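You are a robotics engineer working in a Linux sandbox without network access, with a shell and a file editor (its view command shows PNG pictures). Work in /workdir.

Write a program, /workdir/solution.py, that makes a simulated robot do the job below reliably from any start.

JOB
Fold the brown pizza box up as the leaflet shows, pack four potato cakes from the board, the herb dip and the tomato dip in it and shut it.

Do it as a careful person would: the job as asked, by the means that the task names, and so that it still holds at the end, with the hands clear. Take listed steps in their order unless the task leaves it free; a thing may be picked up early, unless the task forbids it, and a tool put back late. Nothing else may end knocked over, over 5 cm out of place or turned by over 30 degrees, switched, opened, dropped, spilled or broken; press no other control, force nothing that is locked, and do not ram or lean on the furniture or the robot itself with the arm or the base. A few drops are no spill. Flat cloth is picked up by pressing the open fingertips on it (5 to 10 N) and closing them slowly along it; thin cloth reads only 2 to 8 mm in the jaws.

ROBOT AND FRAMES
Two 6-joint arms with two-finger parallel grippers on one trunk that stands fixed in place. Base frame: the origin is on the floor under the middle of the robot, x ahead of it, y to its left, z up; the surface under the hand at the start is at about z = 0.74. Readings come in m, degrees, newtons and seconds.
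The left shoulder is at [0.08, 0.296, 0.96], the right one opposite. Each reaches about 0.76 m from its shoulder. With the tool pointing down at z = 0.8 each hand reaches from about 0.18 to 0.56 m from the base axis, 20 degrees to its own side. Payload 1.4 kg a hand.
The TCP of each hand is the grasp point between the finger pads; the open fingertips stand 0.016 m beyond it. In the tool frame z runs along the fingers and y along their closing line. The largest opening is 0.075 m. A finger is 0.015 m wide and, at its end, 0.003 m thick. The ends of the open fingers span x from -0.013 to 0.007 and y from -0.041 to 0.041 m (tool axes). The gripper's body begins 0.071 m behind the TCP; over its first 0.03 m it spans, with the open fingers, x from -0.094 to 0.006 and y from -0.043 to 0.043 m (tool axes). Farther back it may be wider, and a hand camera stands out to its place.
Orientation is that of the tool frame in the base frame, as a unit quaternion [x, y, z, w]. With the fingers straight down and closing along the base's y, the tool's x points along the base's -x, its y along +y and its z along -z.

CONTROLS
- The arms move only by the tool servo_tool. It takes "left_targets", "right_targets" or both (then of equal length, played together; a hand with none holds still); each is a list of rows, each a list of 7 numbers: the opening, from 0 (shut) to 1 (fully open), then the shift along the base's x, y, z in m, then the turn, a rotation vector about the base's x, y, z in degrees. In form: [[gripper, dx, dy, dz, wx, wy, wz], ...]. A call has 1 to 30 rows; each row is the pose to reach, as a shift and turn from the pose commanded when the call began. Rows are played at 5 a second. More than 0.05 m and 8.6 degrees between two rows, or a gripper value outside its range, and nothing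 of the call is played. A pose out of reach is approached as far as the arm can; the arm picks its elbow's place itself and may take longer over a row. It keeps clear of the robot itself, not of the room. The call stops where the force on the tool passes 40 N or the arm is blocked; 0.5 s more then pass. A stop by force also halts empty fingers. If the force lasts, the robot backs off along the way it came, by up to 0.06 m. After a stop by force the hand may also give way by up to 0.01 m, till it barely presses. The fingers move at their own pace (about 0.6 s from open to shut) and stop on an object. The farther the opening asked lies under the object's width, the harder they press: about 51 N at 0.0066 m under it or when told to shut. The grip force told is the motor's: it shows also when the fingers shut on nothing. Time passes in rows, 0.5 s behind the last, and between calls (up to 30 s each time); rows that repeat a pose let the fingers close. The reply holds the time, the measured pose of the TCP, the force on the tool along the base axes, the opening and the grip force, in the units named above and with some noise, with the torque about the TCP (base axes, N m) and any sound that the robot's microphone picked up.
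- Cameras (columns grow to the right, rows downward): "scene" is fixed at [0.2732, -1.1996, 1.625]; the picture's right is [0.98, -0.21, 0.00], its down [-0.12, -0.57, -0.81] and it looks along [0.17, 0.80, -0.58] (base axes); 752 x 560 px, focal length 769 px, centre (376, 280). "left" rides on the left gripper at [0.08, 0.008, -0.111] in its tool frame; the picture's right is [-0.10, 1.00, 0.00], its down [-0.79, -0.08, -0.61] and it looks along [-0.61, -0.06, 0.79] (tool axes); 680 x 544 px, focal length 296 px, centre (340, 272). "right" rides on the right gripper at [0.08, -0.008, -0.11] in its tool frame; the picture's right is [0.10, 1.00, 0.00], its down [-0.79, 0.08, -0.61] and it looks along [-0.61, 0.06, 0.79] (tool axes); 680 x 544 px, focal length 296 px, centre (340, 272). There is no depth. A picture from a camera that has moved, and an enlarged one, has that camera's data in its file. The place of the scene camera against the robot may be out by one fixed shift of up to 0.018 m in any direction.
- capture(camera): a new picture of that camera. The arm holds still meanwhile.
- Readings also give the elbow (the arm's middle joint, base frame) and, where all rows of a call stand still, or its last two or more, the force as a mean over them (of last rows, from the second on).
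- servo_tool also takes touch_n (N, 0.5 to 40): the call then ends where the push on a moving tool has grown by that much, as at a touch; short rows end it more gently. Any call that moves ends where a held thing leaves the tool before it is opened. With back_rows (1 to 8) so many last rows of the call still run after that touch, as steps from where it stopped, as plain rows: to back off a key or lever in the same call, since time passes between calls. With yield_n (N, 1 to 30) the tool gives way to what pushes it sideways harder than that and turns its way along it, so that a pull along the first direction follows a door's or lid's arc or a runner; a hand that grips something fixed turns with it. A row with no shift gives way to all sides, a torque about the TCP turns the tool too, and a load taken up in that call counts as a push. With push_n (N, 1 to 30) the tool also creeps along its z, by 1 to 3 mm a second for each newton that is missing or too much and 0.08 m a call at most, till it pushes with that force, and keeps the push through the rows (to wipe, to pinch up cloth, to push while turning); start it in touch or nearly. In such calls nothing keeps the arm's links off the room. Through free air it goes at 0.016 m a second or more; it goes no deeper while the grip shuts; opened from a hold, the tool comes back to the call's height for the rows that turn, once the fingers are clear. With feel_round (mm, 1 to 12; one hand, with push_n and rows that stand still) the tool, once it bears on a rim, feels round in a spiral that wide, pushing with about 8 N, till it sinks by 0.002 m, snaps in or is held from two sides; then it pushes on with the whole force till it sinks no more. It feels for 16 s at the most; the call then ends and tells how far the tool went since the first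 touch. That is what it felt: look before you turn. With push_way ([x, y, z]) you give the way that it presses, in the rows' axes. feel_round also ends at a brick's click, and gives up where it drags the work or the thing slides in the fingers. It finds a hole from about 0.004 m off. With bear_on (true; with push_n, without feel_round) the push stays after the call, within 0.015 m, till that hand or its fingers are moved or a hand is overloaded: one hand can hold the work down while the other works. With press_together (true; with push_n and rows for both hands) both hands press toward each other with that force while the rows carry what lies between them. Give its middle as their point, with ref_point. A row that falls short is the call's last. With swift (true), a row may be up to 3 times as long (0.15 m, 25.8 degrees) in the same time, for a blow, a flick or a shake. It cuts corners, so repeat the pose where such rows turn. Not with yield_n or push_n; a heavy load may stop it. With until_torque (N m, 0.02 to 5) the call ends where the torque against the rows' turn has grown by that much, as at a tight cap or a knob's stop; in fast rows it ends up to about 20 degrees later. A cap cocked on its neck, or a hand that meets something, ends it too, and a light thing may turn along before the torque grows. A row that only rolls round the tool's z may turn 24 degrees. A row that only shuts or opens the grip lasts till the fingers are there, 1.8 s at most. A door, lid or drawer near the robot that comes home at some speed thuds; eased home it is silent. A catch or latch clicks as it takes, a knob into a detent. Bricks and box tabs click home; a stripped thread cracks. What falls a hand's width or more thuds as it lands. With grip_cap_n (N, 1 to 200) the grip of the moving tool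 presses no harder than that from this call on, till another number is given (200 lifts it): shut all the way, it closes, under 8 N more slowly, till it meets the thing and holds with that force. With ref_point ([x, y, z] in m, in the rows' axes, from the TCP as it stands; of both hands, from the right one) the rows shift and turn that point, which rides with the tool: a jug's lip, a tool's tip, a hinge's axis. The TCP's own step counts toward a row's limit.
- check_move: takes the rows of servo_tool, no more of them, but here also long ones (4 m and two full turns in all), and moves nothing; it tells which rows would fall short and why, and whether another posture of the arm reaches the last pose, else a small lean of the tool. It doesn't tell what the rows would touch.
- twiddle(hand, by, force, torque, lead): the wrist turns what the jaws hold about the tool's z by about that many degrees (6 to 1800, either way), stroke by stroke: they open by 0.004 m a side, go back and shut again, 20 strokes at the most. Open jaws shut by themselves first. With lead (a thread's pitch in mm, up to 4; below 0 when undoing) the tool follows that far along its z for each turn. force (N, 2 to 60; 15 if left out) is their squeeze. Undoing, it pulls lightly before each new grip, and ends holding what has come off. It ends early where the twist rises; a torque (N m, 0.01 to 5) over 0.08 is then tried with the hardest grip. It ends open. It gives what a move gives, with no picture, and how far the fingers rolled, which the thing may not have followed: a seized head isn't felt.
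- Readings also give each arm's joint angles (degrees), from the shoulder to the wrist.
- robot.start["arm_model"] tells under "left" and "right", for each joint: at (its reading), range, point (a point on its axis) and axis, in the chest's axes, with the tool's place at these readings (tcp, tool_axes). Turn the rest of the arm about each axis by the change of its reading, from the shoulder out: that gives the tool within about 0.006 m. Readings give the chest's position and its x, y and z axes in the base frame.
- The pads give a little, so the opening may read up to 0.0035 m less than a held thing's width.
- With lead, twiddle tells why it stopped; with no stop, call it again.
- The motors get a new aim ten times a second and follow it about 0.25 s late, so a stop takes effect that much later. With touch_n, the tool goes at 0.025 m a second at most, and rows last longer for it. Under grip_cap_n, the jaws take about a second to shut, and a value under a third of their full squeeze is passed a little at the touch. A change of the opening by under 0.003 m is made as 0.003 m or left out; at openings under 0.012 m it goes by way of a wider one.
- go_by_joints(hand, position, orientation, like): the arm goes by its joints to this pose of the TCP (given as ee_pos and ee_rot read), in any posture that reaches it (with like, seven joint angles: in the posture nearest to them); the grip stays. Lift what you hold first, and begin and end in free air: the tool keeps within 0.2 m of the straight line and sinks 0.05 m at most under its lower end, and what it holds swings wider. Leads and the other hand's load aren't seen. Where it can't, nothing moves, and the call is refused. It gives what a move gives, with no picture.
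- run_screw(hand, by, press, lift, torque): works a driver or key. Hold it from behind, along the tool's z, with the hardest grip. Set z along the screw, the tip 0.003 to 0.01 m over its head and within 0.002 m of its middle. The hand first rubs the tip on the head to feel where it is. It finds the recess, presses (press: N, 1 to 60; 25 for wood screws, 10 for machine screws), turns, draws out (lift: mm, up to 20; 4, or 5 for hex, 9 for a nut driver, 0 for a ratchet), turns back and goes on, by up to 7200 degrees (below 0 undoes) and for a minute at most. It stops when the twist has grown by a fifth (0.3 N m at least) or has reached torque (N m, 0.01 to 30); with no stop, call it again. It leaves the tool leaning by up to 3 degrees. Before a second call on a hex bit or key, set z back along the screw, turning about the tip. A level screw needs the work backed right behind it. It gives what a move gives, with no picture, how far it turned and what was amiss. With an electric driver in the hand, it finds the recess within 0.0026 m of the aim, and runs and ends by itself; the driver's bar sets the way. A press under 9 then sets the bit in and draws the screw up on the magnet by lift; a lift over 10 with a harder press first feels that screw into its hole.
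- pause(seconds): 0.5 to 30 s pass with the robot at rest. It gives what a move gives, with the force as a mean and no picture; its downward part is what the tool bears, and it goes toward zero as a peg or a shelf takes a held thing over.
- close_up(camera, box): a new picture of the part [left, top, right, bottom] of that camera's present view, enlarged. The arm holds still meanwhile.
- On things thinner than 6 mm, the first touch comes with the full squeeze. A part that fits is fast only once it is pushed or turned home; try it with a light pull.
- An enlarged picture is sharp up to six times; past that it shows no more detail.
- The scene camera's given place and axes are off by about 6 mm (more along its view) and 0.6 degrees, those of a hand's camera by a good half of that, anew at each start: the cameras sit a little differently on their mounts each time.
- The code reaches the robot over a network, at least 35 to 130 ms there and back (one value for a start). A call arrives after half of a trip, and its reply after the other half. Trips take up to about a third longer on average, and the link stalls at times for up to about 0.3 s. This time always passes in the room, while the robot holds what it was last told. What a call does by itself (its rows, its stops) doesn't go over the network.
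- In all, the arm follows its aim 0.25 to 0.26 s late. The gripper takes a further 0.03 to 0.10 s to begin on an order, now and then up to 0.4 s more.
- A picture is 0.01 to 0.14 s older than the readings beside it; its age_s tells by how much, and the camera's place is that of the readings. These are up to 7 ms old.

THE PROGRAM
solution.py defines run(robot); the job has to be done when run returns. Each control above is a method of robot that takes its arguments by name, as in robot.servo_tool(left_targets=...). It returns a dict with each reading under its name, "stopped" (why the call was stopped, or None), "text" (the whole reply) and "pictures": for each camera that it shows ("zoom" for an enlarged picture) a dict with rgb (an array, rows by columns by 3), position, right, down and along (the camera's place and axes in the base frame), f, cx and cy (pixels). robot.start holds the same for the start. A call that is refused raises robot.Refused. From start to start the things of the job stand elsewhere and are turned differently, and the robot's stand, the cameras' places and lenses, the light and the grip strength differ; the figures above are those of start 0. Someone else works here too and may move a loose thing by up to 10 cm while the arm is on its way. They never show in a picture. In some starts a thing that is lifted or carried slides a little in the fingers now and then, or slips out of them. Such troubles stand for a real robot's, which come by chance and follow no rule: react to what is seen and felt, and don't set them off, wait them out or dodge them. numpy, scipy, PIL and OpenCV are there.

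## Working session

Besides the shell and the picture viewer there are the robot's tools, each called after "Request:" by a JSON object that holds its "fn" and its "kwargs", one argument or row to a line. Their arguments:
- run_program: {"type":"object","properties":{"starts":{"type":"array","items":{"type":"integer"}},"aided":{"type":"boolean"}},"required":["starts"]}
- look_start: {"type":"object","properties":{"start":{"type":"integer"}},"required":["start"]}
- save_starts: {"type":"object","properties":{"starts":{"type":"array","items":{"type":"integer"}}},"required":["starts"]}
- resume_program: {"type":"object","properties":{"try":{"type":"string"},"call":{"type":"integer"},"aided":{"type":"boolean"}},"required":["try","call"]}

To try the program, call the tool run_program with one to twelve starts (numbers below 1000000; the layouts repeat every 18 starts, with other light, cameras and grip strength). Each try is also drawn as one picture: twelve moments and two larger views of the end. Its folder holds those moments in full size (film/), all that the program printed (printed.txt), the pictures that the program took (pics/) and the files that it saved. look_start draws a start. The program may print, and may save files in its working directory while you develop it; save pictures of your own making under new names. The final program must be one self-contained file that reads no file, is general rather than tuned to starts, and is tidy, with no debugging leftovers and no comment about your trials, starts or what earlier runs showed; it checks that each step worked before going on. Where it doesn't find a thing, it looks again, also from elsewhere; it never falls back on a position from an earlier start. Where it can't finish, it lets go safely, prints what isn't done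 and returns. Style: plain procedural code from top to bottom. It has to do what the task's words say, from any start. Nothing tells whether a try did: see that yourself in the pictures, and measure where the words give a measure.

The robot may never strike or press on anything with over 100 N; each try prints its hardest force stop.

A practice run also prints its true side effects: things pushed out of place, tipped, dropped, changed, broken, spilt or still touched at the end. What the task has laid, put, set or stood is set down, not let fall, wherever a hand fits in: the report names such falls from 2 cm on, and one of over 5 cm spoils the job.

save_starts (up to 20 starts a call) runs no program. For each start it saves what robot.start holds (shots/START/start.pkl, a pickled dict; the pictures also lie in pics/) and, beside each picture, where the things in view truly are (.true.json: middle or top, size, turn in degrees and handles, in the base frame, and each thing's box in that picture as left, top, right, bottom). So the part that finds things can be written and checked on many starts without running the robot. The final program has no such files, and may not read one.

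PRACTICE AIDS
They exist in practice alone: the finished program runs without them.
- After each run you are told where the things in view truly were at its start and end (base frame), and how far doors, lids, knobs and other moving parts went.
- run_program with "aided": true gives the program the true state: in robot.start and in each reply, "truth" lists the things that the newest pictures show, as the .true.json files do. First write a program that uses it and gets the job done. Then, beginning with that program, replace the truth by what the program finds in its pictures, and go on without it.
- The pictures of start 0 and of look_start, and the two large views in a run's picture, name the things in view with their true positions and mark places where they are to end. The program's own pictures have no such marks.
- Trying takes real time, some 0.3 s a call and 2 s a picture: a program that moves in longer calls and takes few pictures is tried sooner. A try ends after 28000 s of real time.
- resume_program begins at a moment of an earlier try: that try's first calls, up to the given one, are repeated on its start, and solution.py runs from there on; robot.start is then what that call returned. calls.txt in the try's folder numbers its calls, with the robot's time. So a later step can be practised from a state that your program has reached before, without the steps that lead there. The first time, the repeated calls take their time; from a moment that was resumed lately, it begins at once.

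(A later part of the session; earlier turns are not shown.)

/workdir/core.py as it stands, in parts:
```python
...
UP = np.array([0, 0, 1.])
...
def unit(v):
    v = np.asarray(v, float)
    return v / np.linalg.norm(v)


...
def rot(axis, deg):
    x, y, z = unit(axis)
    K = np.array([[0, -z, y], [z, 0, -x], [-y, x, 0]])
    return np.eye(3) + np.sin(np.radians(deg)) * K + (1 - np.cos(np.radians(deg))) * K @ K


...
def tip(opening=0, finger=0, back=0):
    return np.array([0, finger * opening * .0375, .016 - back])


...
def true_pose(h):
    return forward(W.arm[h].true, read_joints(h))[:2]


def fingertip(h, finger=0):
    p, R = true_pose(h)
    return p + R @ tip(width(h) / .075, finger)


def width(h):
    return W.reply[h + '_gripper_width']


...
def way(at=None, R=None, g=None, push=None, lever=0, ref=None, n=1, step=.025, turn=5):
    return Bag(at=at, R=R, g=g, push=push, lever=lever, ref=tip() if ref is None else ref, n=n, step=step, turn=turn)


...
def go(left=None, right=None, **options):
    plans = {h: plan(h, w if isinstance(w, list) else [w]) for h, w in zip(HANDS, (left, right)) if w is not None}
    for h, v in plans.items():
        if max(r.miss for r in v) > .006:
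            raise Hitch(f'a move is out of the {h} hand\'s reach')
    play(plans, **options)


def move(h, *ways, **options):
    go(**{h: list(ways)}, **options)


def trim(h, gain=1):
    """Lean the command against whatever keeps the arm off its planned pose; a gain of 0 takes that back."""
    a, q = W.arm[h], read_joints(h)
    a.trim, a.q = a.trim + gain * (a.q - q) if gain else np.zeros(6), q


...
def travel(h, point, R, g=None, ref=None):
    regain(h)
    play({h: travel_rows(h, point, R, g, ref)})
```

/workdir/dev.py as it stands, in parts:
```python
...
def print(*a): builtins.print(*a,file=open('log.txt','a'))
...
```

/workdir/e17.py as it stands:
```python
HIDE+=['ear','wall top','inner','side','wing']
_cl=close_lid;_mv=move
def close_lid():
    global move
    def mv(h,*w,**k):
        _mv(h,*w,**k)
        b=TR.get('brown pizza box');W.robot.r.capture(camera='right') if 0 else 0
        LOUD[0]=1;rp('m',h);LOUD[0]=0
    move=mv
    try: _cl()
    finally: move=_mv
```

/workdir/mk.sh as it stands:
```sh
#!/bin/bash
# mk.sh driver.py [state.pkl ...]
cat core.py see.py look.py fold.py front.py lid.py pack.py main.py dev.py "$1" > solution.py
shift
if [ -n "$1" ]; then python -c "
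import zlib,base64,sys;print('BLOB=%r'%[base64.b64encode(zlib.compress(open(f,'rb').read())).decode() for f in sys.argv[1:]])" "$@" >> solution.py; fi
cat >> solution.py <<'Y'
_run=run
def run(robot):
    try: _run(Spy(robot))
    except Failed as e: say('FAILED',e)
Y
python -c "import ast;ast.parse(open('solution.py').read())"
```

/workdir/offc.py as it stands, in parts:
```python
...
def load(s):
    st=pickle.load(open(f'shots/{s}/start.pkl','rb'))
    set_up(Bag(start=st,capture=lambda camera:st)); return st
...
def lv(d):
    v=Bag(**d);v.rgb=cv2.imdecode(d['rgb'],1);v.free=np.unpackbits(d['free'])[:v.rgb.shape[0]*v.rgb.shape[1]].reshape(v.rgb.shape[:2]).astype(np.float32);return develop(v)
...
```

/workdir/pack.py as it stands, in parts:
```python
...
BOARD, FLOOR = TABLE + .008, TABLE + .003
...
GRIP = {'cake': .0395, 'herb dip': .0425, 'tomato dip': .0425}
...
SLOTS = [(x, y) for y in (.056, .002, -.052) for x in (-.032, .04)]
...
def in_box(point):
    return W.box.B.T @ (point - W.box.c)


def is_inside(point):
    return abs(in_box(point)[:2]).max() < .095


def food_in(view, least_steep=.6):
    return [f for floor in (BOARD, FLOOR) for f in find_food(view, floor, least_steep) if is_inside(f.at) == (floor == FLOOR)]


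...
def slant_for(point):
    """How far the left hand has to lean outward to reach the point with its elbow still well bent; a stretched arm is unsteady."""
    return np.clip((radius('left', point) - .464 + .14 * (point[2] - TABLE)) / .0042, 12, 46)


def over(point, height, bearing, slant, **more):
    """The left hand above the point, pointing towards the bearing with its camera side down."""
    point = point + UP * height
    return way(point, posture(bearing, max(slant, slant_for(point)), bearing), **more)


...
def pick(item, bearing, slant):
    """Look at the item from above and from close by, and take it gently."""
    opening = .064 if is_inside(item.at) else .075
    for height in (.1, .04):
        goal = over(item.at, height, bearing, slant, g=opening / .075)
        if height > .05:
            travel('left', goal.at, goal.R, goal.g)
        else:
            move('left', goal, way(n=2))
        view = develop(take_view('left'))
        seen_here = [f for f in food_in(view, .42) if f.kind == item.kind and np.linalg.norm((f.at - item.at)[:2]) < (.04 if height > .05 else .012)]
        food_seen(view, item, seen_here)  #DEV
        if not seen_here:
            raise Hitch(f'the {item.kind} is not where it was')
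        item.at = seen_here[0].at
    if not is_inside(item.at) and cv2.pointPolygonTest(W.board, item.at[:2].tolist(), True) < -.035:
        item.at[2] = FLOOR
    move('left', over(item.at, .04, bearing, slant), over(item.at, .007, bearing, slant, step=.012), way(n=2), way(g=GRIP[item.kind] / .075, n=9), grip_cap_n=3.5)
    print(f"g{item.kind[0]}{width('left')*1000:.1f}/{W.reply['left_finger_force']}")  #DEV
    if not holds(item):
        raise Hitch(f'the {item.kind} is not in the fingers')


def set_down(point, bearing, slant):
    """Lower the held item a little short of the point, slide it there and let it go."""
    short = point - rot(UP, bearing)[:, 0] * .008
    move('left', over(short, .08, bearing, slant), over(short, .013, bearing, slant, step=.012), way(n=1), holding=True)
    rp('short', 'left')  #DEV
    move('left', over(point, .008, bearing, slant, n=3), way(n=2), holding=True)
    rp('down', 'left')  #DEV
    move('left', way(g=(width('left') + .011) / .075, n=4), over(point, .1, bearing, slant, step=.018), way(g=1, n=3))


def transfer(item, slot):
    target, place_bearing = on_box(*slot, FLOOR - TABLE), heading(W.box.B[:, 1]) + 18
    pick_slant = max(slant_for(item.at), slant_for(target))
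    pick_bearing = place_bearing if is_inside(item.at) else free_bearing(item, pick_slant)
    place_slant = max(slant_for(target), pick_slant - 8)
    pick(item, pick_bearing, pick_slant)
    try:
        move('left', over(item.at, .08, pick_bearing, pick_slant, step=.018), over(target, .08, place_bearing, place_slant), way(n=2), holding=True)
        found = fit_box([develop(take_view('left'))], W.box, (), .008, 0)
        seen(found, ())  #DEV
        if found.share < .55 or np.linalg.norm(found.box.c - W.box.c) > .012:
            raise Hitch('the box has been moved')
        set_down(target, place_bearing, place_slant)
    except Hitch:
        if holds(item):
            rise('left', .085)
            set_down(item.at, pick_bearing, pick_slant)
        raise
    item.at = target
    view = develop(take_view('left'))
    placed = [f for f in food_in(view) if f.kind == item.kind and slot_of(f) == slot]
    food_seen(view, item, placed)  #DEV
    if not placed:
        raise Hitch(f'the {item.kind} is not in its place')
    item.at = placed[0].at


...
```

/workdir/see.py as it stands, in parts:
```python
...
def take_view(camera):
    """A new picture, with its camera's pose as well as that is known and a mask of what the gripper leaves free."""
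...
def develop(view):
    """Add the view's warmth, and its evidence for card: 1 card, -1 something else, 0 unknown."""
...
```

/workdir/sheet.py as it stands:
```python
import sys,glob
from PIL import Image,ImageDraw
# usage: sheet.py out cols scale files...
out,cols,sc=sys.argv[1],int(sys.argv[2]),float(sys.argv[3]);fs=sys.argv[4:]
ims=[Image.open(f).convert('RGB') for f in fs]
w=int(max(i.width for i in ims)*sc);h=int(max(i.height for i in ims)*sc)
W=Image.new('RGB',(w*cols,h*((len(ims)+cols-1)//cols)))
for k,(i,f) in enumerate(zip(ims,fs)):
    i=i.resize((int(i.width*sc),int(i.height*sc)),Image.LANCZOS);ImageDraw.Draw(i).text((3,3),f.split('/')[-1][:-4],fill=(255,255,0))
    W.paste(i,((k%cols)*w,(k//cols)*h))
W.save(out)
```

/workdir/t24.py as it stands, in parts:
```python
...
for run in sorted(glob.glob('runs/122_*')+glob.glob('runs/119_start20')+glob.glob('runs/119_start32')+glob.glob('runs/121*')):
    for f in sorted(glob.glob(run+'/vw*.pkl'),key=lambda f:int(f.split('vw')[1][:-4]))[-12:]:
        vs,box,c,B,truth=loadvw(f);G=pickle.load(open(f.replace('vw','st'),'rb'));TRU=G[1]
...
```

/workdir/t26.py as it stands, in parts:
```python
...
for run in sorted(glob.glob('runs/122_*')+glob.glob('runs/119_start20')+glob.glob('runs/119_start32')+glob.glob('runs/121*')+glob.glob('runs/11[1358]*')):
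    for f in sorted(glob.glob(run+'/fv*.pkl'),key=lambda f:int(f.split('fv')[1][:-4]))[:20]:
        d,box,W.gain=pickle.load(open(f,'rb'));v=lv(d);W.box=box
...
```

```bash
cd /workdir; ./lg2.sh 126 | sed -E 's/<stock ([0-9]) [^>]*>/<st\1>/g' | cut -c1-700
```

```text
== 126_start18
<elbow surveyl 33> <edge 0.232> <st3> |79
 . . . . iw=3 iw=18 iw=31 ns=14  <HITCH lift_stroke row 15 (right):  40 N (the readings are from after the stop)> ns=14 . ns=27 . ns=42 ns=70 . ns=77 . ns=79 . fs=4 fs=26 . fs=43 . fs=89 |486
 ffe=89 . fbe=81 nfe=88 . nbe=84 |582
 . fw=41 iw=37 . [692:1,1,0.0 85/160] {left hand out of reach, approached as fa} <HITCH roll_front a move fell short>  fw=52 iw=65 wt=45 [761:1,1,0.4 83/163] {heard: click, click']} <rim20s> fw=93 |791
 . nw=4 nw=23 nw=38 nw=65 . nw=94 . fw=2 fw=7 fw=22 . fw=36 fw=67 . fw=92 . f=14 f=28 f=68 |1127
 . bw=31 l=0 |1177
 bw=31 l=0 <st3> <gh44.9/6.1> . <gt44.5/4.7> . <gc43.3/2.7>  <HITCH transfer row 8 (left): the held thing left the tool> l=-1 bw=32 <st3> <gc42.1/3.6> . <gc40.6/4.9> . <gc43.3/3.3> . <gc42.5/3.9> . . bw=32 l=-1 <st1> |1361
  l=92 bw=88 |1399

== 126_start19
<elbow surveyl 33> <edge 0.332> <st3> |79
 <elbow dragr 40> . iw=4 iw=19 iw=32 . ns=19 ns=28 . ns=35 ns=63 . ns=79 . ns=84 . fs=11 fs=31 . fs=45 . fs=89 |441
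 ffe=89 . fbe=81 . nfe=89 nbe=82 |541
 . fw=36 iw=39 . [652:1,3,0.7 77/158] {heard: click, click']} <rim20s> fw=94 [682:0,5,-0.0 298/338] |682
 . nw=17 nw=32 nw=41 nw=63 . nw=95 . fw=14 fw=26 fw=41 . fw=64 . fw=93 . f=18 f=32 f=44 f=49 |1002
 . l=1 bw=31 |1054
 l=0 bw=32 <st3> <gc43.7/3.0> . <gc43.3/2.9> . <gc42.1/3.3> . <gc42.3/3.8> . <gh44.9/6.4> . <gt44.7/4.4> . l=0 bw=31 <st1> |1198
  l=47 ns=88 bw=51 l=89 bw=85 l=94 bw=84 |1302

== 126_start24
<elbow surveyl 32> <edge 0.228> <st3> |79
 . . iw=9 iw=22 iw=33 ns=16 .  <HITCH lift_stroke row 14 (right):  40 N (the readings are from after the stop)> ns=26 . ns=35 ns=65  ns=73 . ns=80 . ns=81 . fs=10 fs=29 . fs=72 fs=87 |461
 . ffe=85 . fbe=81 . nfe=87 . nbe=81 |589
 . iw=38 fw=38 .  <HITCH roll_front row 2 (right):  40 N (the readings are from after the stop)> wt=54 iw=30 fw=44(51)   [750:3,1,-0.2 67/140] {heard: click, click']} <rim19s> fw=92 |781
 . nw=16 nw=30 nw=66 nw=95 . fw=13 fw=26 fw=67 .  <HITCH fold_over row 28 (right):  40 N (the readings are from after the stop)> fw=89 . fw=97 . f=16 f=28 f=69 |1060
 . l=-1 bw=32 |1111
 bw=32 l=-1 <st3> <gc43.2/2.0> . <gc42.1/2.9> . <gc42.1/3.1> . <gc42.1/2.6> . <gh44.8/6.9> . <gt44.3/6.1> . l=1 bw=30 <st1> |1255
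  bw=91 l=88 |1292

== 126_start26
<elbow surveyl 33> <edge 0.336> <st3> |79
 . . iw=15 iw=29 ns=17 ns=28 . ns=64 . ns=78 .  ns=81 . fs=10 fs=31 . fs=72 fs=88 |390
 . ffe=92 . fbe=81 . nfe=92 nbe=85 |506
 . fw=36 iw=36 . [618:1,1,0.2 89/164] {left hand out of reach, approached as fa} <HITCH roll_front a move fell short> iw=57 fw=50 wt=49 [675:1,2,1.1 91/170] {heard: click, click']} <rim19s> fw=93 |705
 . nw=15 nw=34 nw=64 . nw=94 . fw=8 fw=21 fw=35 fw=67 . fw=90 . f=22 f=37 f=49 |977
 . bw=32 l=-1 |1029
 bw=33 l=-2 <st3> <gc42.1/3.1> . <gc42.1/2.9> . <gc41.0/3.5> . <gc41.8/2.8> . <gh44.6/6.0> . <gt44.6/5.9> . l=-0 bw=32 <st1> |1173
  bw=80(88) l=97 |1210

== 126_start27
<elbow surveyl 33> <edge 0.276> <st4> |82
 . . iw=16 iw=31 . ns=16 ns=28 ns=38 . ns=66 ns=79 . ns=83 . fs=8 fs=24 . fs=41 . fs=89 |428
 ffe=88 . fbe=80 . nfe=88 . nbe=85 |540
 . fw=34 iw=37 .  [654:-1,2,0.5 90/165] {heard: click, click']} <rim32s> fw=93 |697
 . nw=13 nw=13(27) nw=32 nw=40 nw=66 nw=93 . fw=1 fw=8 fw=24 . fw=34(40) fw=66 . fw=94 . f=15 f=31 f=67 |1019
 . bw=32 l=-1 |1071
 l=-0 bw=31 <st4> <gc44.7/2.2> . <gc43.4/3.1> . <gc42.1/3.5> . <gc43.7/2.8> . <gh45.0/6.6> . <gt44.7/4.6> . bw=29 l=2 <st1> |1218
   bw=89 l=89 |1257

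== 126_start29
<elbow surveyl 33> <edge 0.352> <st3> |79
 . . iw=15 . iw=28 ns=19 ns=30 . ns=35 ns=62 . ns=78 .  ns=81 . fs=15 fs=36 . fs=74 fs=89 |404
 . ffe=88 . fbe=79 . nfe=92 nbe=81 |520
 . iw=38 fw=36 .  [635:-2,0,0.9 73/139] {heard: click, click']} <rim20s> fw=93 |666
 . nw=13(20) nw=14(30) nw=39 nw=61 . nw=94 <elbow lift_stroker 35> <elbow riser 39> fw=1 fw=14  <HITCH lift_stroke row 13 (right):  40 N (the readings are from after the stop)> fw=17 . fw=12 fw=25 fw=36(42) . fw=56 fw=89 . f=17 f=32 f=64 |1015
 . l=-1 bw=32 |1066
 l=-1 bw=32 <st3> <gt44.7/6.4> . <gh44.7/7.2> . <food 1129 cake box -181,-231 err 53,11 NONE> <HITCH transfer the cake is not where it was> l=-1 bw=32 <st3> <gc41.8/2.6> . <gc43.5/2.7> . <gc41.8/2.9> . <food 1215 cake box -250,-126 err 0,1 NONE> <HITCH transfer the cake is not where it was> l=-1 bw=32 <st3> <food 1244 cake box -249,-122 err -1,0 NONE> <HITCH transfer the cake is not where it was> l=-1 bw=32 <st3> <food 1273 cake box -249,-123 err -1,0 NONE> <HITCH transfer the cake is not where it was> l=-2 bw=32 <st3> <gc41.8/3.1> . nw=151 l=-1 bw=31 <st1> |1326
   l=89 bw=88 |1365

== 126_start31
<elbow surveyl 33> <edge 0.324> <st3> |79
 . . iw=-0 . iw=13 iw=29 ns=16 .  <HITCH lift_stroke row 15 (right):  40 N (the readings are from after the stop)> ns=25 . ns=33 ns=66 . ns=79 ns=82 . fs=8 fs=22 . fs=38 . fs=72 fs=88 |472
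 ffe=88 . fbe=80 . nfe=88 . nbe=81 |584
 . fw=34 iw=34 .  [699:2,0,0.9 78/154] {heard: click, click']} <rim18s> fw=92 |730
 . nw=14 nw=29 nw=43 . nw=70 . nw=94 . fw=8 fw=20 . fw=35 fw=66 . fw=94 . f=15 f=30 . f=42 . f=50 |1094
 . l=-0 bw=30 |1144
 l=-1 bw=31 <st3> <gc42.4/3.6> . <gc41.8/3.0> . <gc42.1/4.0> . <elbow pickl 41> <gc41.3/4.6> . <gh44.8/7.0> . <gt45.1/7.6> . . . l=-2 bw=32 <st1> |1300
   l=95 bw=82(88) |1339

== 126_start35
<elbow surveyl 33> <edge 0.28> <st3> |79
 . . . iw=7 iw=21 iw=32 . ns=16  <HITCH lift_stroke row 14 (right):  40 N (the readings are from after the stop)> ns=24 . ns=35 ns=59 ns=77 . ns=86 . fs=9 fs=28 . fs=72 fs=88 |440
 . ffe=87 fbe=81 nfe=87 nbe=84 |526
 . iw=39 fw=36 .  [641:2,0,0.7 69/133] {heard: click, click']} <rim33s> fw=92 |684
 . nw=13 nw=34 nw=69 nw=94 . fw=5 fw=10 fw=25 fw=39 . fw=67 fw=93 . f=14 f=30 f=72 |960
 . . l=-3 bw=33 |1016
 l=-1 bw=32 <st3> <gc40.3/4.7> . <gc42.1/3.3> .  <gc38.7/5.2> . <gc43.4/2.1> . <gh44.5/7.4> . <gt44.7/7.3> . l=-2 bw=32 <st1> |1163
  bw=90 l=89 |1201
```

```bash
cd /workdir && sed -n '/MARK folding the lid/,$p' runs/126_start29/log.txt | cut -c1-220; for d in runs/126_* runs/122_*; do echo $d $(grep see $d/log.txt | tail -1 | cut -d' ' -f3-); done; ls runs/126_start29 | grep -E 'food|see1[1-3]' | tr '\n' ' '; ls runs/126_start29 | grep -v -E '^(food|see|fv|vw|st)'
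```

```text
MARK folding the lid 1066 1608
1613 see1072 @389,-110,181 d-2,-1,0.4 319/402 l=-1 bw=32 | 
stock 3 c-182,-232:80 c-164,-149:67 c-266,-210:66 c-247,-127:57 h-74,-167:73 t-96,-253:50
gt44.7/6.4
1647 see1096 @388,-109,181 d-3,0,0.4 107/108 | 
gh44.7/7.2
1671 see1115 @389,-111,181 d-2,-2,0.5 55/59 | 
  food 1129 cake box -181,-231 err 53,11 NONE
HITCH transfer the cake is not where it was
1697 see1139 @389,-110,180 d-2,-1,0.3 304/383 l=-1 bw=32 | 
stock 3 c-127,-222:82 c-164,-149:67 c-266,-210:66 c-247,-127:57 h37,58:81 t-33,54:69
gc41.8/2.6
1727 see1163 @389,-109,181 d-2,0,0.4 101/102 | 
gc43.5/2.7
1752 see1182 @390,-111,181 d-1,-2,0.5 64/73 | 
gc41.8/2.9
1777 see1201 @389,-111,180 d-3,-2,0.2 165/169 | 
  food 1215 cake box -250,-126 err 0,1 NONE
HITCH transfer the cake is not where it was
1801 see1225 @389,-109,181 d-3,-1,0.5 300/379 l=-1 bw=32 | 
stock 3 c40,-1:89 c-31,-59:82 c-31,2:74 c-248,-124:56 h37,58:80 t-33,55:69
  food 1244 cake box -249,-122 err -1,0 NONE
HITCH transfer the cake is not where it was
1831 see1254 @389,-109,181 d-3,-1,0.5 322/412 l=-1 bw=32 | 
stock 3 c40,-2:89 c-31,-58:81 c-31,3:74 c-248,-126:56 h37,58:81 t-34,54:70
  food 1273 cake box -249,-123 err -1,0 NONE
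HITCH transfer the cake is not where it was
1863 see1283 @389,-109,181 d-3,0,0.5 312/403 l=-2 bw=32 | 
stock 3 c40,-1:89 c-31,-60:77 c-31,2:77 c-248,-125:57 h37,58:80 t-33,54:71
gc41.8/3.1
1894 see1307 @389,-110,181 d-3,-2,0.6 168/192 | 
1909 see1320 @389,-108,181 d-2,0,0.6 316/392 nw=151 l=-1 bw=31 | 
stock 1 c41,-2:88 c-31,-58:79 c-31,2:75 c44,-52:68 h38,58:81 t-33,54:71
MARK packing 1326 1922
1951 EXTRA ['stopped in row 2 (left hand): the held thing left the tool; the commanded pose is now the measured one']
1954 EXTRA ['stopped in row 4 (left hand): the held thing left the tool; the commanded pose is now the measured one']
1978 see1365 @405,-103,184 d-2,-1,0.3 452/541 l=89 bw=88 | bw=87 fw=89 lf=90
MARK shutting the box 1365 1978
The box is folded, packed and shut.
runs/126_start18 @395,-76,186 d0,0,-0.1 466/545 l=92 bw=88 | bw=88 fw=90 lf=86
runs/126_start19 @434,-69,183 d1,-1,0.5 461/523 l=94 bw=84 | bw=88 fw=90 lf=86
runs/126_start24 @389,-95,186 d0,2,-0.1 472/540 bw=91 l=88 | bw=89 fw=90 lf=87
runs/126_start26 @407,-81,185 d1,-1,0.3 401/507 bw=80 l=97 | bw=88 fw=90 lf=86
runs/126_start27 @328,-143,184 d0,0,0.3 454/507 bw=89 l=89 | bw=89 fw=90 lf=87
runs/126_start29 @405,-103,184 d-2,-1,0.3 452/541 l=89 bw=88 | bw=87 fw=89 lf=90
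runs/126_start31 @396,-81,185 d-2,-2,0.7 424/527 l=95 bw=82 | bw=88 fw=90 lf=85
runs/126_start35 @400,-86,184 d0,1,-0.0 442/506 bw=90 l=89 | bw=88 fw=90 lf=88
runs/122_start21 @399,-66,182 d-2,1,-0.2 482/550 l=88 bw=91 | bw=89 fw=90 l=93 lf=87
runs/122_start22 @402,-94,184 d-2,-1,0.2 473/546 bw=89 l=91 | bw=88 fw=90 l=94 lf=86
runs/122_start23 @397,-67,182 d-2,0,-0.5 491/553 l=90 bw=90 | bw=89 fw=90 lf=87
runs/122_start25 @384,-86,180 d0,1,-0.2 336/379 l=1 bw=30 |
runs/122_start28 @328,-140,184 d0,1,-0.1 417/477 l=91 bw=89 | bw=88 fw=90 lf=87
runs/122_start30 @398,-77,186 d1,0,-0.2 452/528 l=96 bw=83 | bw=88 fw=90 lf=85
runs/122_start33 @385,-85,180 d-3,-1,0.5 311/384 bw=31 l=-0 |
food1088.jpg food1091.jpg food1103.jpg food1107.jpg food1110.jpg food1122.jpg food1126.jpg food1129.jpg food1155.jpg food1158.jpg food1170.jpg food1174.jpg food1177.jpg food1189.jpg food1193.jpg food1196.jpg food1208.jpg food1212.jpg food1215.jpg food1241.jpg food1244.jpg food1270.jpg food1273.jpg food1299.jpg food1302.jpg food1314.jpg see1115.jpg see1139.jpg see1163.jpg see1182.jpg see1201.jpg see1225.jpg see125.jpg see1254.jpg see1283.jpg see1307.jpg see1320.jpg see1365.jpg see139.jpg calls.txt
film
film.png
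log.txt
pics
printed.txt
solution.py
```

```bash
cd /workdir && d=runs/126_start29; python sheet.py v/s.png 4 .55 $d/food1126.jpg $d/food1129.jpg $d/food1212.jpg $d/food1215.jpg $d/food1244.jpg $d/food1302.jpg $d/food1314.jpg $d/food1208.jpg
```

```text
(no output)
```

View /workdir/v/s.png

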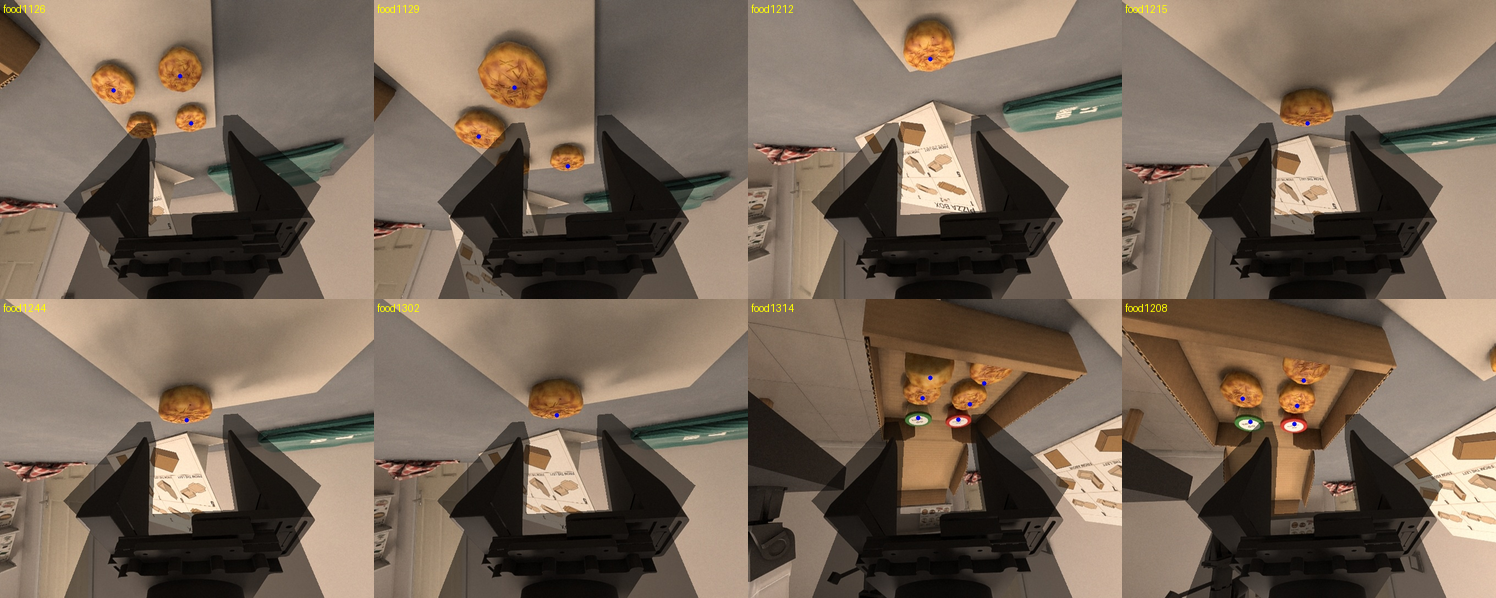

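```bash
cd /workdir && d=runs/126_start29; python sheet.py v/s.png 1 1 $d/see1320.jpg; python - <<'E'
import pickle
from types import SimpleNamespace
for f in ['runs/126_start29/vw1320.pkl']:
    for t in pickle.load(open(f,'rb'))[-1]:
        if 'cake' in t['name'] or 'dip' in t['name']: print(t['name'],t['centre'],t['tilt'],t['foot_top_z'])
import glob
for d in sorted(glob.glob('runs/126_*')+glob.glob('runs/122_*')):
    fs=sorted(glob.glob(d+'/st*.pkl'),key=lambda f:int(f.split('/st')[-1][:-4]))
    TR=pickle.load(open(fs[-1],'rb'))[2]
    print(d,[(k,TR[k]['centre'][2],TR[k].get('now')) for k in('lid','lid flap','back wall') if k in TR])
E
```

```text
potato cake [0.4, -0.109, 0.753] 0 [0.743, 0.764]
potato cake [0.328, -0.106, 0.753] 0 [0.743, 0.764]
potato cake [0.4, -0.048, 0.753] 0 [0.743, 0.764]
potato cake [0.326, -0.048, 0.767] 90 [0.737, 0.797]
herb dip [0.333, -0.167, 0.756] 0 [0.743, 0.769]
tomato dip [0.403, -0.162, 0.756] 0 [0.743, 0.769]
runs/122_start21 [('lid', 0.79, 93.0), ('lid flap', 0.766, 87.0), ('back wall', 0.767, 88.7)]
runs/122_start22 [('lid', 0.789, 93.7), ('lid flap', 0.765, 86.2), ('back wall', 0.767, 88.3)]
runs/122_start23 [('lid', 0.79, 92.9), ('lid flap', 0.766, 87.1), ('back wall', 0.767, 88.7)]
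runs/122_start25 [('lid', 0.817, -0.8), ('lid flap', 0.887, 49.8), ('back wall', 0.755, 31.7)]
runs/122_start28 [('lid', 0.79, 92.9), ('lid flap', 0.767, 87.1), ('back wall', 0.767, 88.4)]
runs/122_start30 [('lid', 0.789, 94.3), ('lid flap', 0.765, 85.3), ('back wall', 0.767, 87.6)]
runs/122_start33 [('lid', 0.887, 10.9), ('lid flap', 0.888, 48.0), ('back wall', 0.755, 31.6)]
runs/126_start18 [('lid', 0.789, 93.6), ('lid flap', 0.765, 86.4), ('back wall', 0.767, 88.4)]
runs/126_start19 [('lid', 0.789, 91.5), ('lid flap', 0.765, 85.5), ('back wall', 0.767, 87.6)]
runs/126_start24 [('lid', 0.79, 93.0), ('lid flap', 0.766, 87.0), ('back wall', 0.767, 88.6)]
runs/126_start26 [('lid', 0.789, 94.3), ('lid flap', 0.765, 85.5), ('back wall', 0.767, 87.6)]
runs/126_start27 [('lid', 0.789, 93.2), ('lid flap', 0.765, 86.8), ('back wall', 0.767, 88.7)]
runs/126_start29 [('lid', 0.798, 89.3), ('lid flap', 0.783, 89.5), ('back wall', 0.767, 87.3)]
runs/126_start31 [('lid', 0.789, 94.3), ('lid flap', 0.765, 85.4), ('back wall', 0.767, 87.6)]
runs/126_start35 [('lid', 0.794, 91.8), ('lid flap', 0.774, 87.8), ('back wall', 0.767, 87.5)]
```

View /workdir/v/s.png

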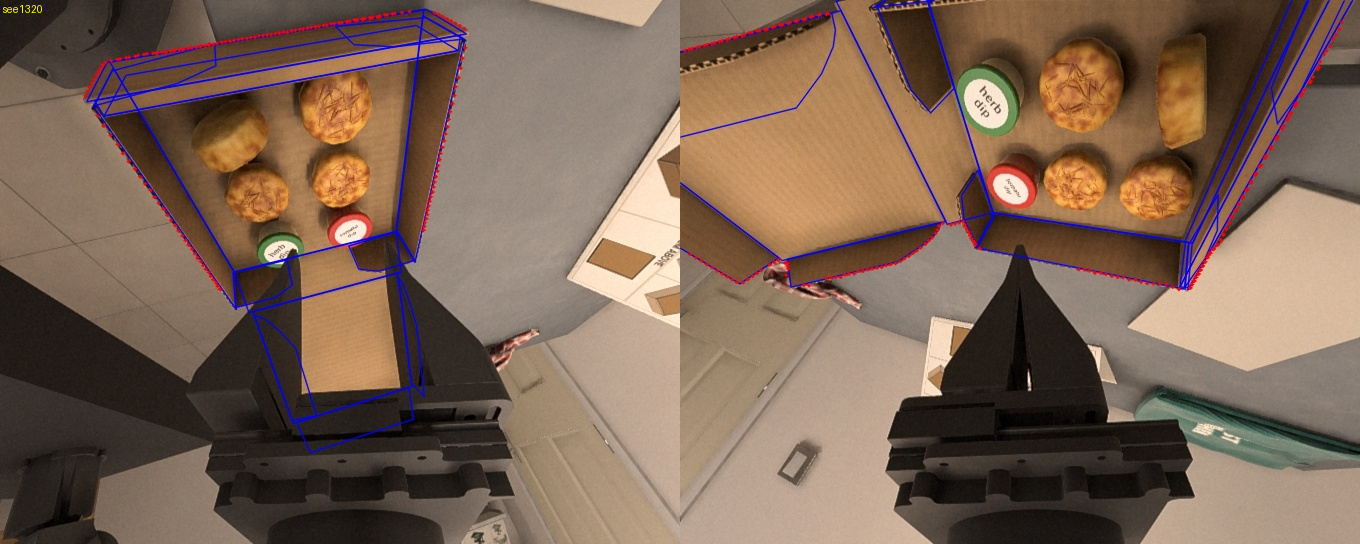

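```bash
cd /workdir && d=runs/126_start29; python sheet.py v/s.png 3 .7 $d/see1307.jpg $d/see1201.jpg $d/see1182.jpg $d/see1163.jpg $d/see1115.jpg $d/food1302.jpg; python - <<'E'
import pickle,glob,numpy as np
exec(open('offc.py').read());load(0)
np.set_printoptions(precision=1,suppress=True)
for d in sorted(glob.glob('runs/126_*')):
  o=[]
  for f in sorted(glob.glob(d+'/vw*.pkl'),key=lambda f:int(f.split('vw')[1][:-4])):
    vs,box,g,c,B,truth=pickle.load(open(f,'rb'))
    if len(vs)!=1 or vs[0]['camera']!='left': continue
    st=pickle.load(open(f.replace('vw','st'),'rb'));vars(W).update(st[0]);G=st[1]
    T=[t for t in truth if ('cake' in t['name'] or 'dip' in t['name']) and t['centre'][2]>.79]
    if not T: continue
    p,R=true_pose('left');tp=p+R@tip();P=G[0]@T[0]['centre']+G[1];fw=unit(R[:,2]*[1,1,0])
    o.append(f"{T[0]['name'][:1]} s{np.degrees(np.arccos(-R[2,2])):.0f} f{(P-tp)@fw*1000:.0f} z{(P-tp)[2]*1000:.0f} t{T[0]['tilt']:.0f} y{in_box(P)[1]*1000:.0f}")
  print(d[-7:],' | '.join(o))
E
```

```text
start18 h s28 f2 z9 t3 y58 | t s18 f1 z8 t3 y58 | p s18 f-1 z4 t3 y2 | p s12 f-1 z5 t0 y1 | p s12 f-1 z5 t0 y-51 | p s12 f-1 z5 t0 y-51
start19 p s28 f1 z3 t2 y59 | p s18 f1 z3 t3 y59 | p s18 f0 z3 t3 y5 | p s12 f0 z3 t0 y5 | h s20 f-7 z2 t11 y-56 | t s22 f-5 z2 t11 y-56
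start24 p s29 f1 z6 t2 y59 | p s20 f1 z5 t2 y57 | p s20 f0 z5 t3 y3 | p s12 f-1 z4 t1 y3 | h s12 f-5 z4 t5 y-55 | t s12 f-5 z3 t8 y-55
start26 p s29 f-0 z5 t2 y58 | p s19 f1 z-0 t2 y60 | p s19 f-0 z3 t3 y5 | p s12 f-1 z2 t1 y3 | h s14 f-3 z4 t9 y-53 | t s17 f-4 z2 t10 y-53
start27 p s32 f-0 z3 t3 y56 | p s24 f-1 z3 t2 y55 | p s20 f-2 z4 t2 y1 | p s12 f-1 z6 t0 y1 | h s12 f-10 z2 t8 y-60 | t s19 f-6 z0 t10 y-58
start29 t s33 f-3 z5 t3 y55 | h s23 f1 z8 t2 y55 | p s23 f-2 z4 t3 y1 | p s14 f-6 z-1 t9 y-4 | p s30 f-12 z-0 t12 y-65 | p s34 f-14 z-0 t12 y-70
start31 p s28 f-1 z6 t3 y59 | p s18 f-2 z4 t3 y55 | p s18 f-2 z4 t3 y2 | p s12 f-3 z1 t1 y-3 | h s15 f-6 z3 t10 y-54 | t s22 f-3 z4 t9 y-55
start35 p s28 f-1 z6 t3 y56 | p s18 f-1 z5 t3 y57 | p s18 f-4 z5 t3 y1 | p s12 f-2 z5 t0 y2 | h s12 f-2 z8 t0 y-52 | t s12 f-6 z4 t8 y-57
```

View /workdir/v/s.png

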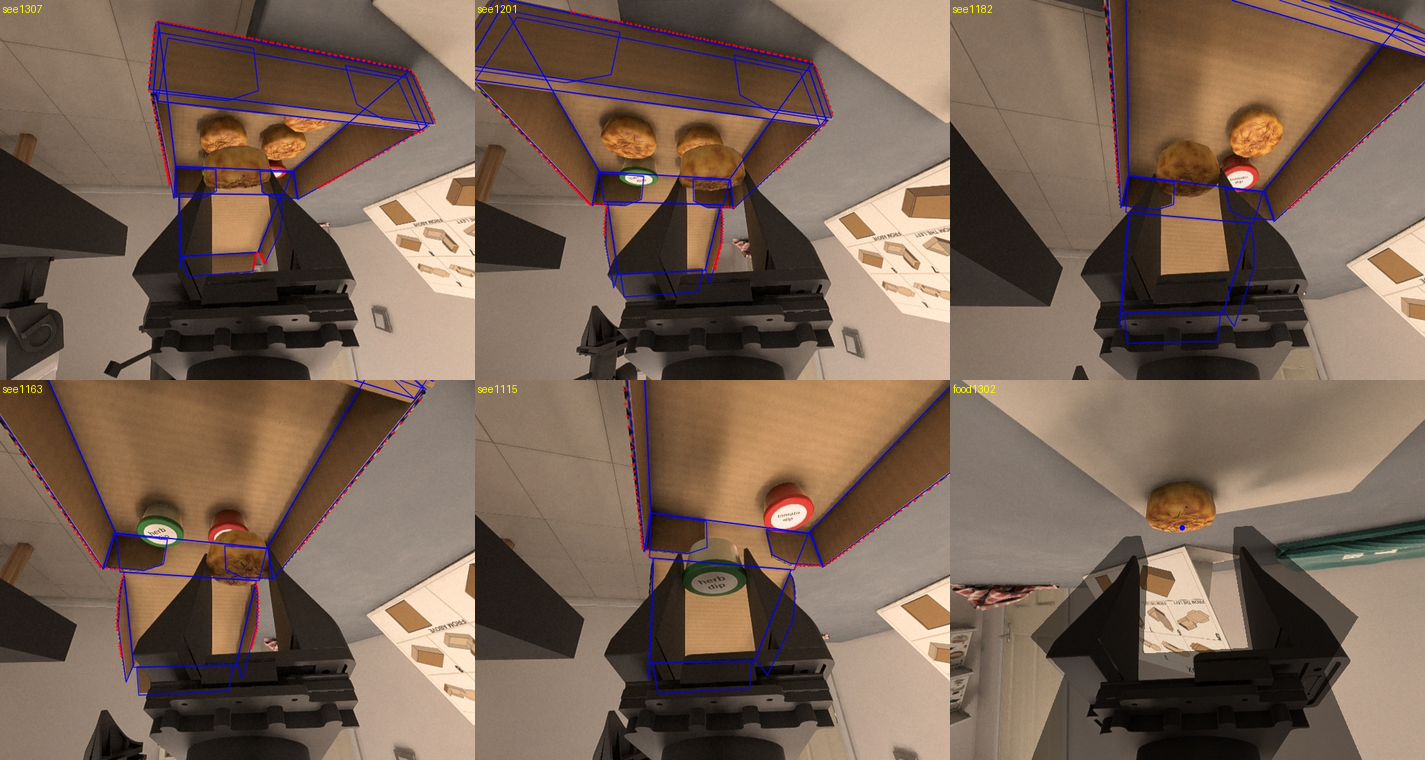

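```bash
cd /workdir && d=runs/126_start19; sed -n '/MARK packing/,$p' $d/log.txt | cut -c1-200; python sheet.py v/s.png 1 .6 $(ls $d/see12[2-9]*.jpg $d/see13*.jpg); python - <<'E'
import pickle,glob,numpy as np
exec(open('offc.py').read());load(0)
np.set_printoptions(precision=1,suppress=True)
for d in ['runs/126_start29','runs/126_start27','runs/126_start19']:
  num=lambda f:int(_re.findall(r'(\d+)\.pkl',f)[0]) if 0 else int(f[:-4].split('/')[-1][2:])
  vw=sorted(glob.glob(d+'/vw*.pkl'),key=num);o=[];T=[]
  st=pickle.load(open(vw[-3].replace('vw','st'),'rb'));G=st[1];vars(W).update(st[0])
  for f in vw: T+=[G[0]@t['centre']+G[1] for t in pickle.load(open(f,'rb'))[-1] if ('cake' in t['name'] or 'dip' in t['name']) and t['centre'][2]<.765]
  for f in sorted(glob.glob(d+'/fv*.pkl'),key=num):
    dd,W.box,W.gain=pickle.load(open(f,'rb'));v=lv(dd);a=W.arm['left'];R=v.R@a.camera_R.T;tp=v.p-R@a.camera_p+R@tip()
    if is_inside(tp): continue
    F=food_in(v,.3)
    if not F: continue
    x=min(F,key=lambda x:np.linalg.norm((x.at-tp)[:2]));P=min(T,key=lambda p:np.linalg.norm((p-x.at)[:2]));fw=unit(R[:,2]*[1,1,0])
    o.append(f"{x.kind[0]} s{np.degrees(np.arccos(-R[2,2])):.0f} h{(tp[2]-BOARD)*1000:.0f} est{(x.at-P)@fw*1000:.0f} tip{(tp-P)@fw*1000:.0f}")
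  print(d[-7:],a.foot.round(3)*1000,' | '.join(o))
E
```

```text
MARK packing 1198 1769
1799 EXTRA ['stopped in row 5 (left hand): the held thing left the tool; the commanded pose is now the measured one']
1822 see1235 @415,-68,185 d-1,1,-0.8 349/398 l=47 ns=88 bw=51 | fw=90 l=47 lf=56 rlw=90
1869 see1270 @424,-56,185 d-1,0,0.0 442/521 l=89 bw=85 | bw=87 fw=90 lf=90
1910 see1302 @434,-69,183 d1,-1,0.5 461/523 l=94 bw=84 | bw=88 fw=90 lf=86
MARK shutting the box 1302 1910
The box is folded, packed and shut.
start29 [ 60. 300. 919.] t s30 h97 est-4 tip-7 | t s30 h38 est-2 tip-9 | h s20 h93 est-3 tip-9 | h s20 h35 est-2 tip-8 | c s22 h102 est-3 tip-1 | c s20 h38 est-1 tip40 | c s20 h100 est-3 tip-7 | c s20 h38 est-1 tip-7 | c s25 h93 est-2 tip-9 | c s24 h39 est-1 tip-7 | c s43 h98 est-1 tip-6 | c s41 h37 est3 tip-4 | c s46 h98 est-1 tip-6 | c s44 h35 est7 tip-5 | c s46 h98 est-1 tip-6 | c s44 h36 est7 tip-5 | c s46 h99 est-1 tip-8 | c s44 h36 est8 tip-5 | c s46 h99 est-0 tip-7 | c s45 h40 est5 tip-2
start27 [ 60. 300. 919.] c s29 h101 est-3 tip3 | c s28 h40 est-2 tip1 | c s21 h98 est-1 tip2 | c s21 h39 est-1 tip2 | c s17 h97 est-2 tip0 | c s17 h40 est-2 tip2 | c s14 h103 est-1 tip1 | c s12 h41 est-0 tip2 | h s21 h93 est-1 tip-4 | h s20 h40 est-2 tip3 | t s30 h100 est-2 tip-3 | t s29 h41 est-1 tip2
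start19 [ 60. 300. 919.] c s25 h101 est1 tip-4 | c s25 h41 est0 tip-5 | c s15 h101 est1 tip-5 | c s15 h42 est0 tip-5 | c s15 h98 est3 tip-5 | c s15 h42 est2 tip-3 | c s12 h96 est3 tip-8 | c s12 h43 est2 tip-2 | h s32 h105 est1 tip-7 | h s30 h42 est4 tip-4 | t s33 h104 est1 tip-6 | t s32 h43 est4 tip-3
```

View /workdir/v/s.png

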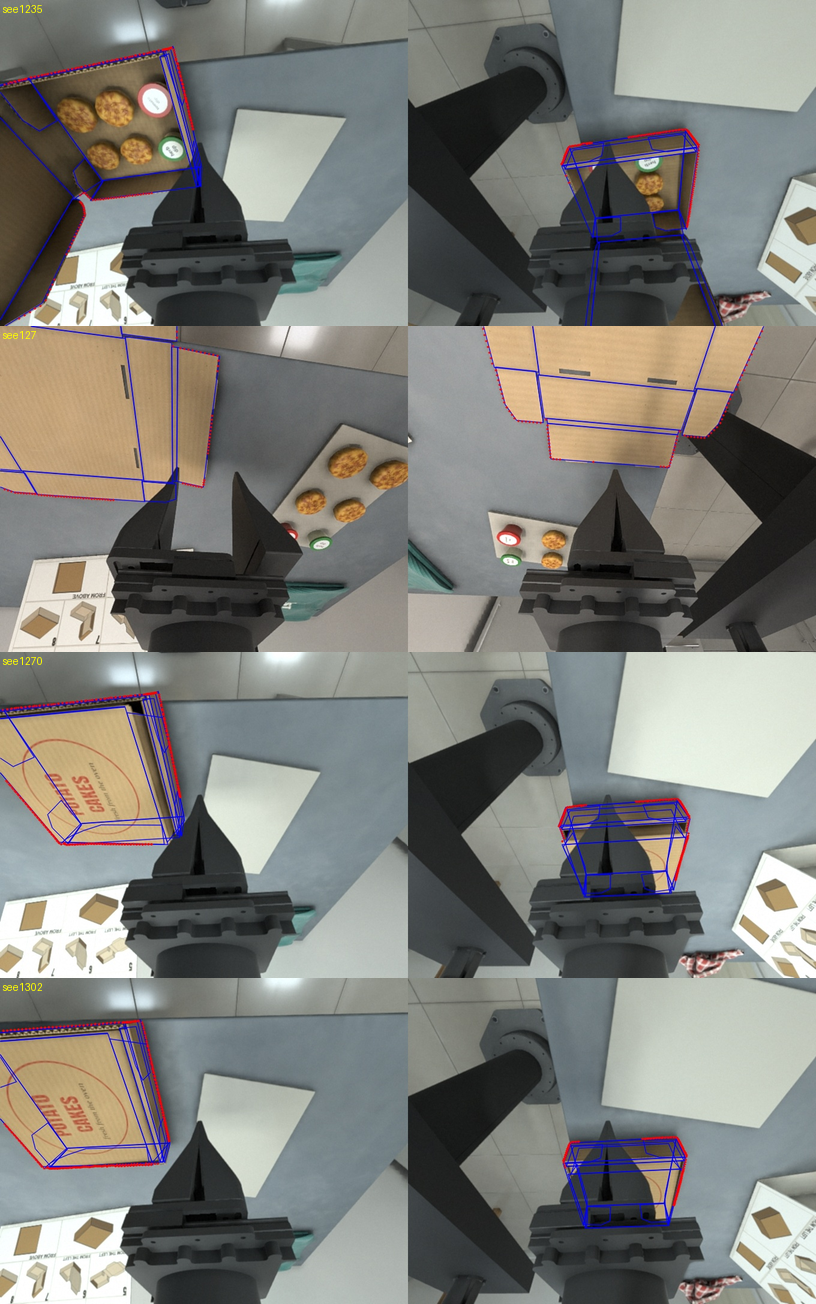

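```bash
cd /workdir && python - <<'E'
s=open('pack.py').read()
s=s.replace('''    for height in (.1, .04):
        goal = over(item.at, height, bearing, slant, g=opening / .075)
        if height > .05:
            travel('left', goal.at, goal.R, goal.g)
        else:
            move('left', goal, way(n=2))
        view = develop(take_view('left'))
        seen_here = [f for f in food_in(view, .42) if f.kind == item.kind and np.linalg.norm((f.at - item.at)[:2]) < (.04 if height > .05 else .012)]
''','''    close = np.interp(slant, (20, 45), (.04, .085))
    for height, within in ((max(.1, close + .035), .04), (close, .012)):
        goal = over(item.at, height, bearing, slant, g=opening / .075)
        if height > close:
            travel('left', goal.at, goal.R, goal.g)
        else:
            move('left', goal, way(n=2))
        view = develop(take_view('left'))
        seen_here = [f for f in food_in(view, .42) if f.kind == item.kind and np.linalg.norm((f.at - item.at)[:2]) < within]
''')
s=s.replace('''    move('left', over(item.at, .04, bearing, slant), over(item.at, .007, bearing, slant, step=.012), way(n=2), way(g=GRIP[item.kind] / .075, n=9), grip_cap_n=3.5)
    print(f"g{item.kind[0]}{width('left')*1000:.1f}/{W.reply['left_finger_force']}")  #DEV
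''','''    move('left', over(item.at, .04, bearing, slant), over(item.at, .025, bearing, slant, step=.012), way(n=2))
    e1 = rot(UP, bearing).T @ (fingertip('left') - item.at - UP * .025) * 1000  #DEV
    trim('left')
    move('left', over(item.at, .007, bearing, slant, step=.009), way(n=2), way(g=GRIP[item.kind] / .075, n=9), grip_cap_n=3.5)
    trim('left', 0)
    e2 = rot(UP, bearing).T @ (fingertip('left') - item.at - UP * .007) * 1000  #DEV
    print(f"g{item.kind[0]}{width('left')*1000:.1f}/{W.reply['left_finger_force']}", *[f's{slant:.0f}', e1.round(), e2.round()] * LOUD[0])  #DEV
''')
s=s.replace('''def set_down(point, bearing, slant):
    """Lower the held item a little short of the point, slide it there and let it go."""
    short = point - rot(UP, bearing)[:, 0] * .008
    move('left', over(short, .08, bearing, slant), over(short, .013, bearing, slant, step=.012), way(n=1), holding=True)
''','''def set_down(point, bearing, slant, beyond=0):
    """Lower the held item, at first so far beyond the point and then a little short of it, slide it there and let it go."""
    entry, short = (point + rot(UP, bearing)[:, 0] * d for d in (beyond, -.007))
    move('left', over(entry, .08, bearing, slant), over(entry, .044, bearing, slant, step=.012), over(short, .04, bearing, slant, step=.01),
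         over(short, .013, bearing, slant, step=.012), way(n=1), holding=True)
''')
s=s.replace('''    place_slant = max(slant_for(target), pick_slant - 8)
''','''    place_slant, beyond = max(slant_for(target), pick_slant - 8, 0) if slot[1] > -.03 else max(slant_for(target), pick_slant - 16), .014 * (slot[1] < -.03)
''')
s=s.replace('''over(target, .08, place_bearing, place_slant), way(n=2), holding=True)''','''over(target, .08, place_bearing, place_slant), way(n=2), holding=True)''')
s=s.replace('''set_down(target, place_bearing, place_slant)''','''set_down(target, place_bearing, place_slant, beyond)''')
s=s.replace('''    place_slant, beyond = max(slant_for(target), pick_slant - 8, 0) if slot[1] > -.03 else max(slant_for(target), pick_slant - 16), .014 * (slot[1] < -.03)
''','''    tipping, beyond = (16, .014) if slot in SLOTS[-2:] else (8, 0)  # the front row has to get past the front wall's rim
    place_slant = max(slant_for(target), pick_slant - tipping)
''')
open('pack.py','w').write(s)
E
cat > held.py <<'E'
import pickle,glob,sys,numpy as np
exec(open('offc.py').read());load(0)
for d in sorted(glob.glob('runs/'+sys.argv[1]+'*')):
  o=[];last=None
  for f in sorted(glob.glob(d+'/vw*.pkl'),key=lambda f:int(f.split('vw')[1][:-4])):
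    vs,box,g,c,B,truth=pickle.load(open(f,'rb'))
    I=[t for t in truth if 'cake' in t['name'] or 'dip' in t['name']]
    if len(I)==6: last=I
    if len(vs)!=1 or vs[0]['camera']!='left': continue
    st=pickle.load(open(f.replace('vw','st'),'rb'));vars(W).update(st[0]);G=st[1]
    T=[t for t in I if t['centre'][2]>.79]
    if not T: continue
    p,R=true_pose('left');tp=p+R@tip();P=G[0]@T[0]['centre']+G[1];fw=unit(R[:,2]*[1,1,0])
    o.append(f"{T[0]['name'][:1]} s{np.degrees(np.arccos(-R[2,2])):.0f} f{(P-tp)@fw*1000:.0f} z{(P-tp)[2]*1000:.0f} t{T[0]['tilt']:.0f}")
  print(d[5:],' | '.join(o),'tilts',[t['tilt'] for t in last or []])
E
cat > e18.py <<'E'
exec(open('/dev/null').read()) if 0 else 0
E
cat e17.py > e18.py; cat >> e18.py <<'E'
_pick=pick;_fs=food_seen
def food_seen(*a):
    k=LOUD[0];LOUD[0]=0;_fs(*a);LOUD[0]=k
def pick(*a):
    LOUD[0]=1
    try: _pick(*a)
    finally: LOUD[0]=0
E
./mk.sh e18.py runs/126_start29/st1066.pkl runs/126_start19/st1198.pkl runs/126_start35/st1163.pkl
```

```text
(no output)
```

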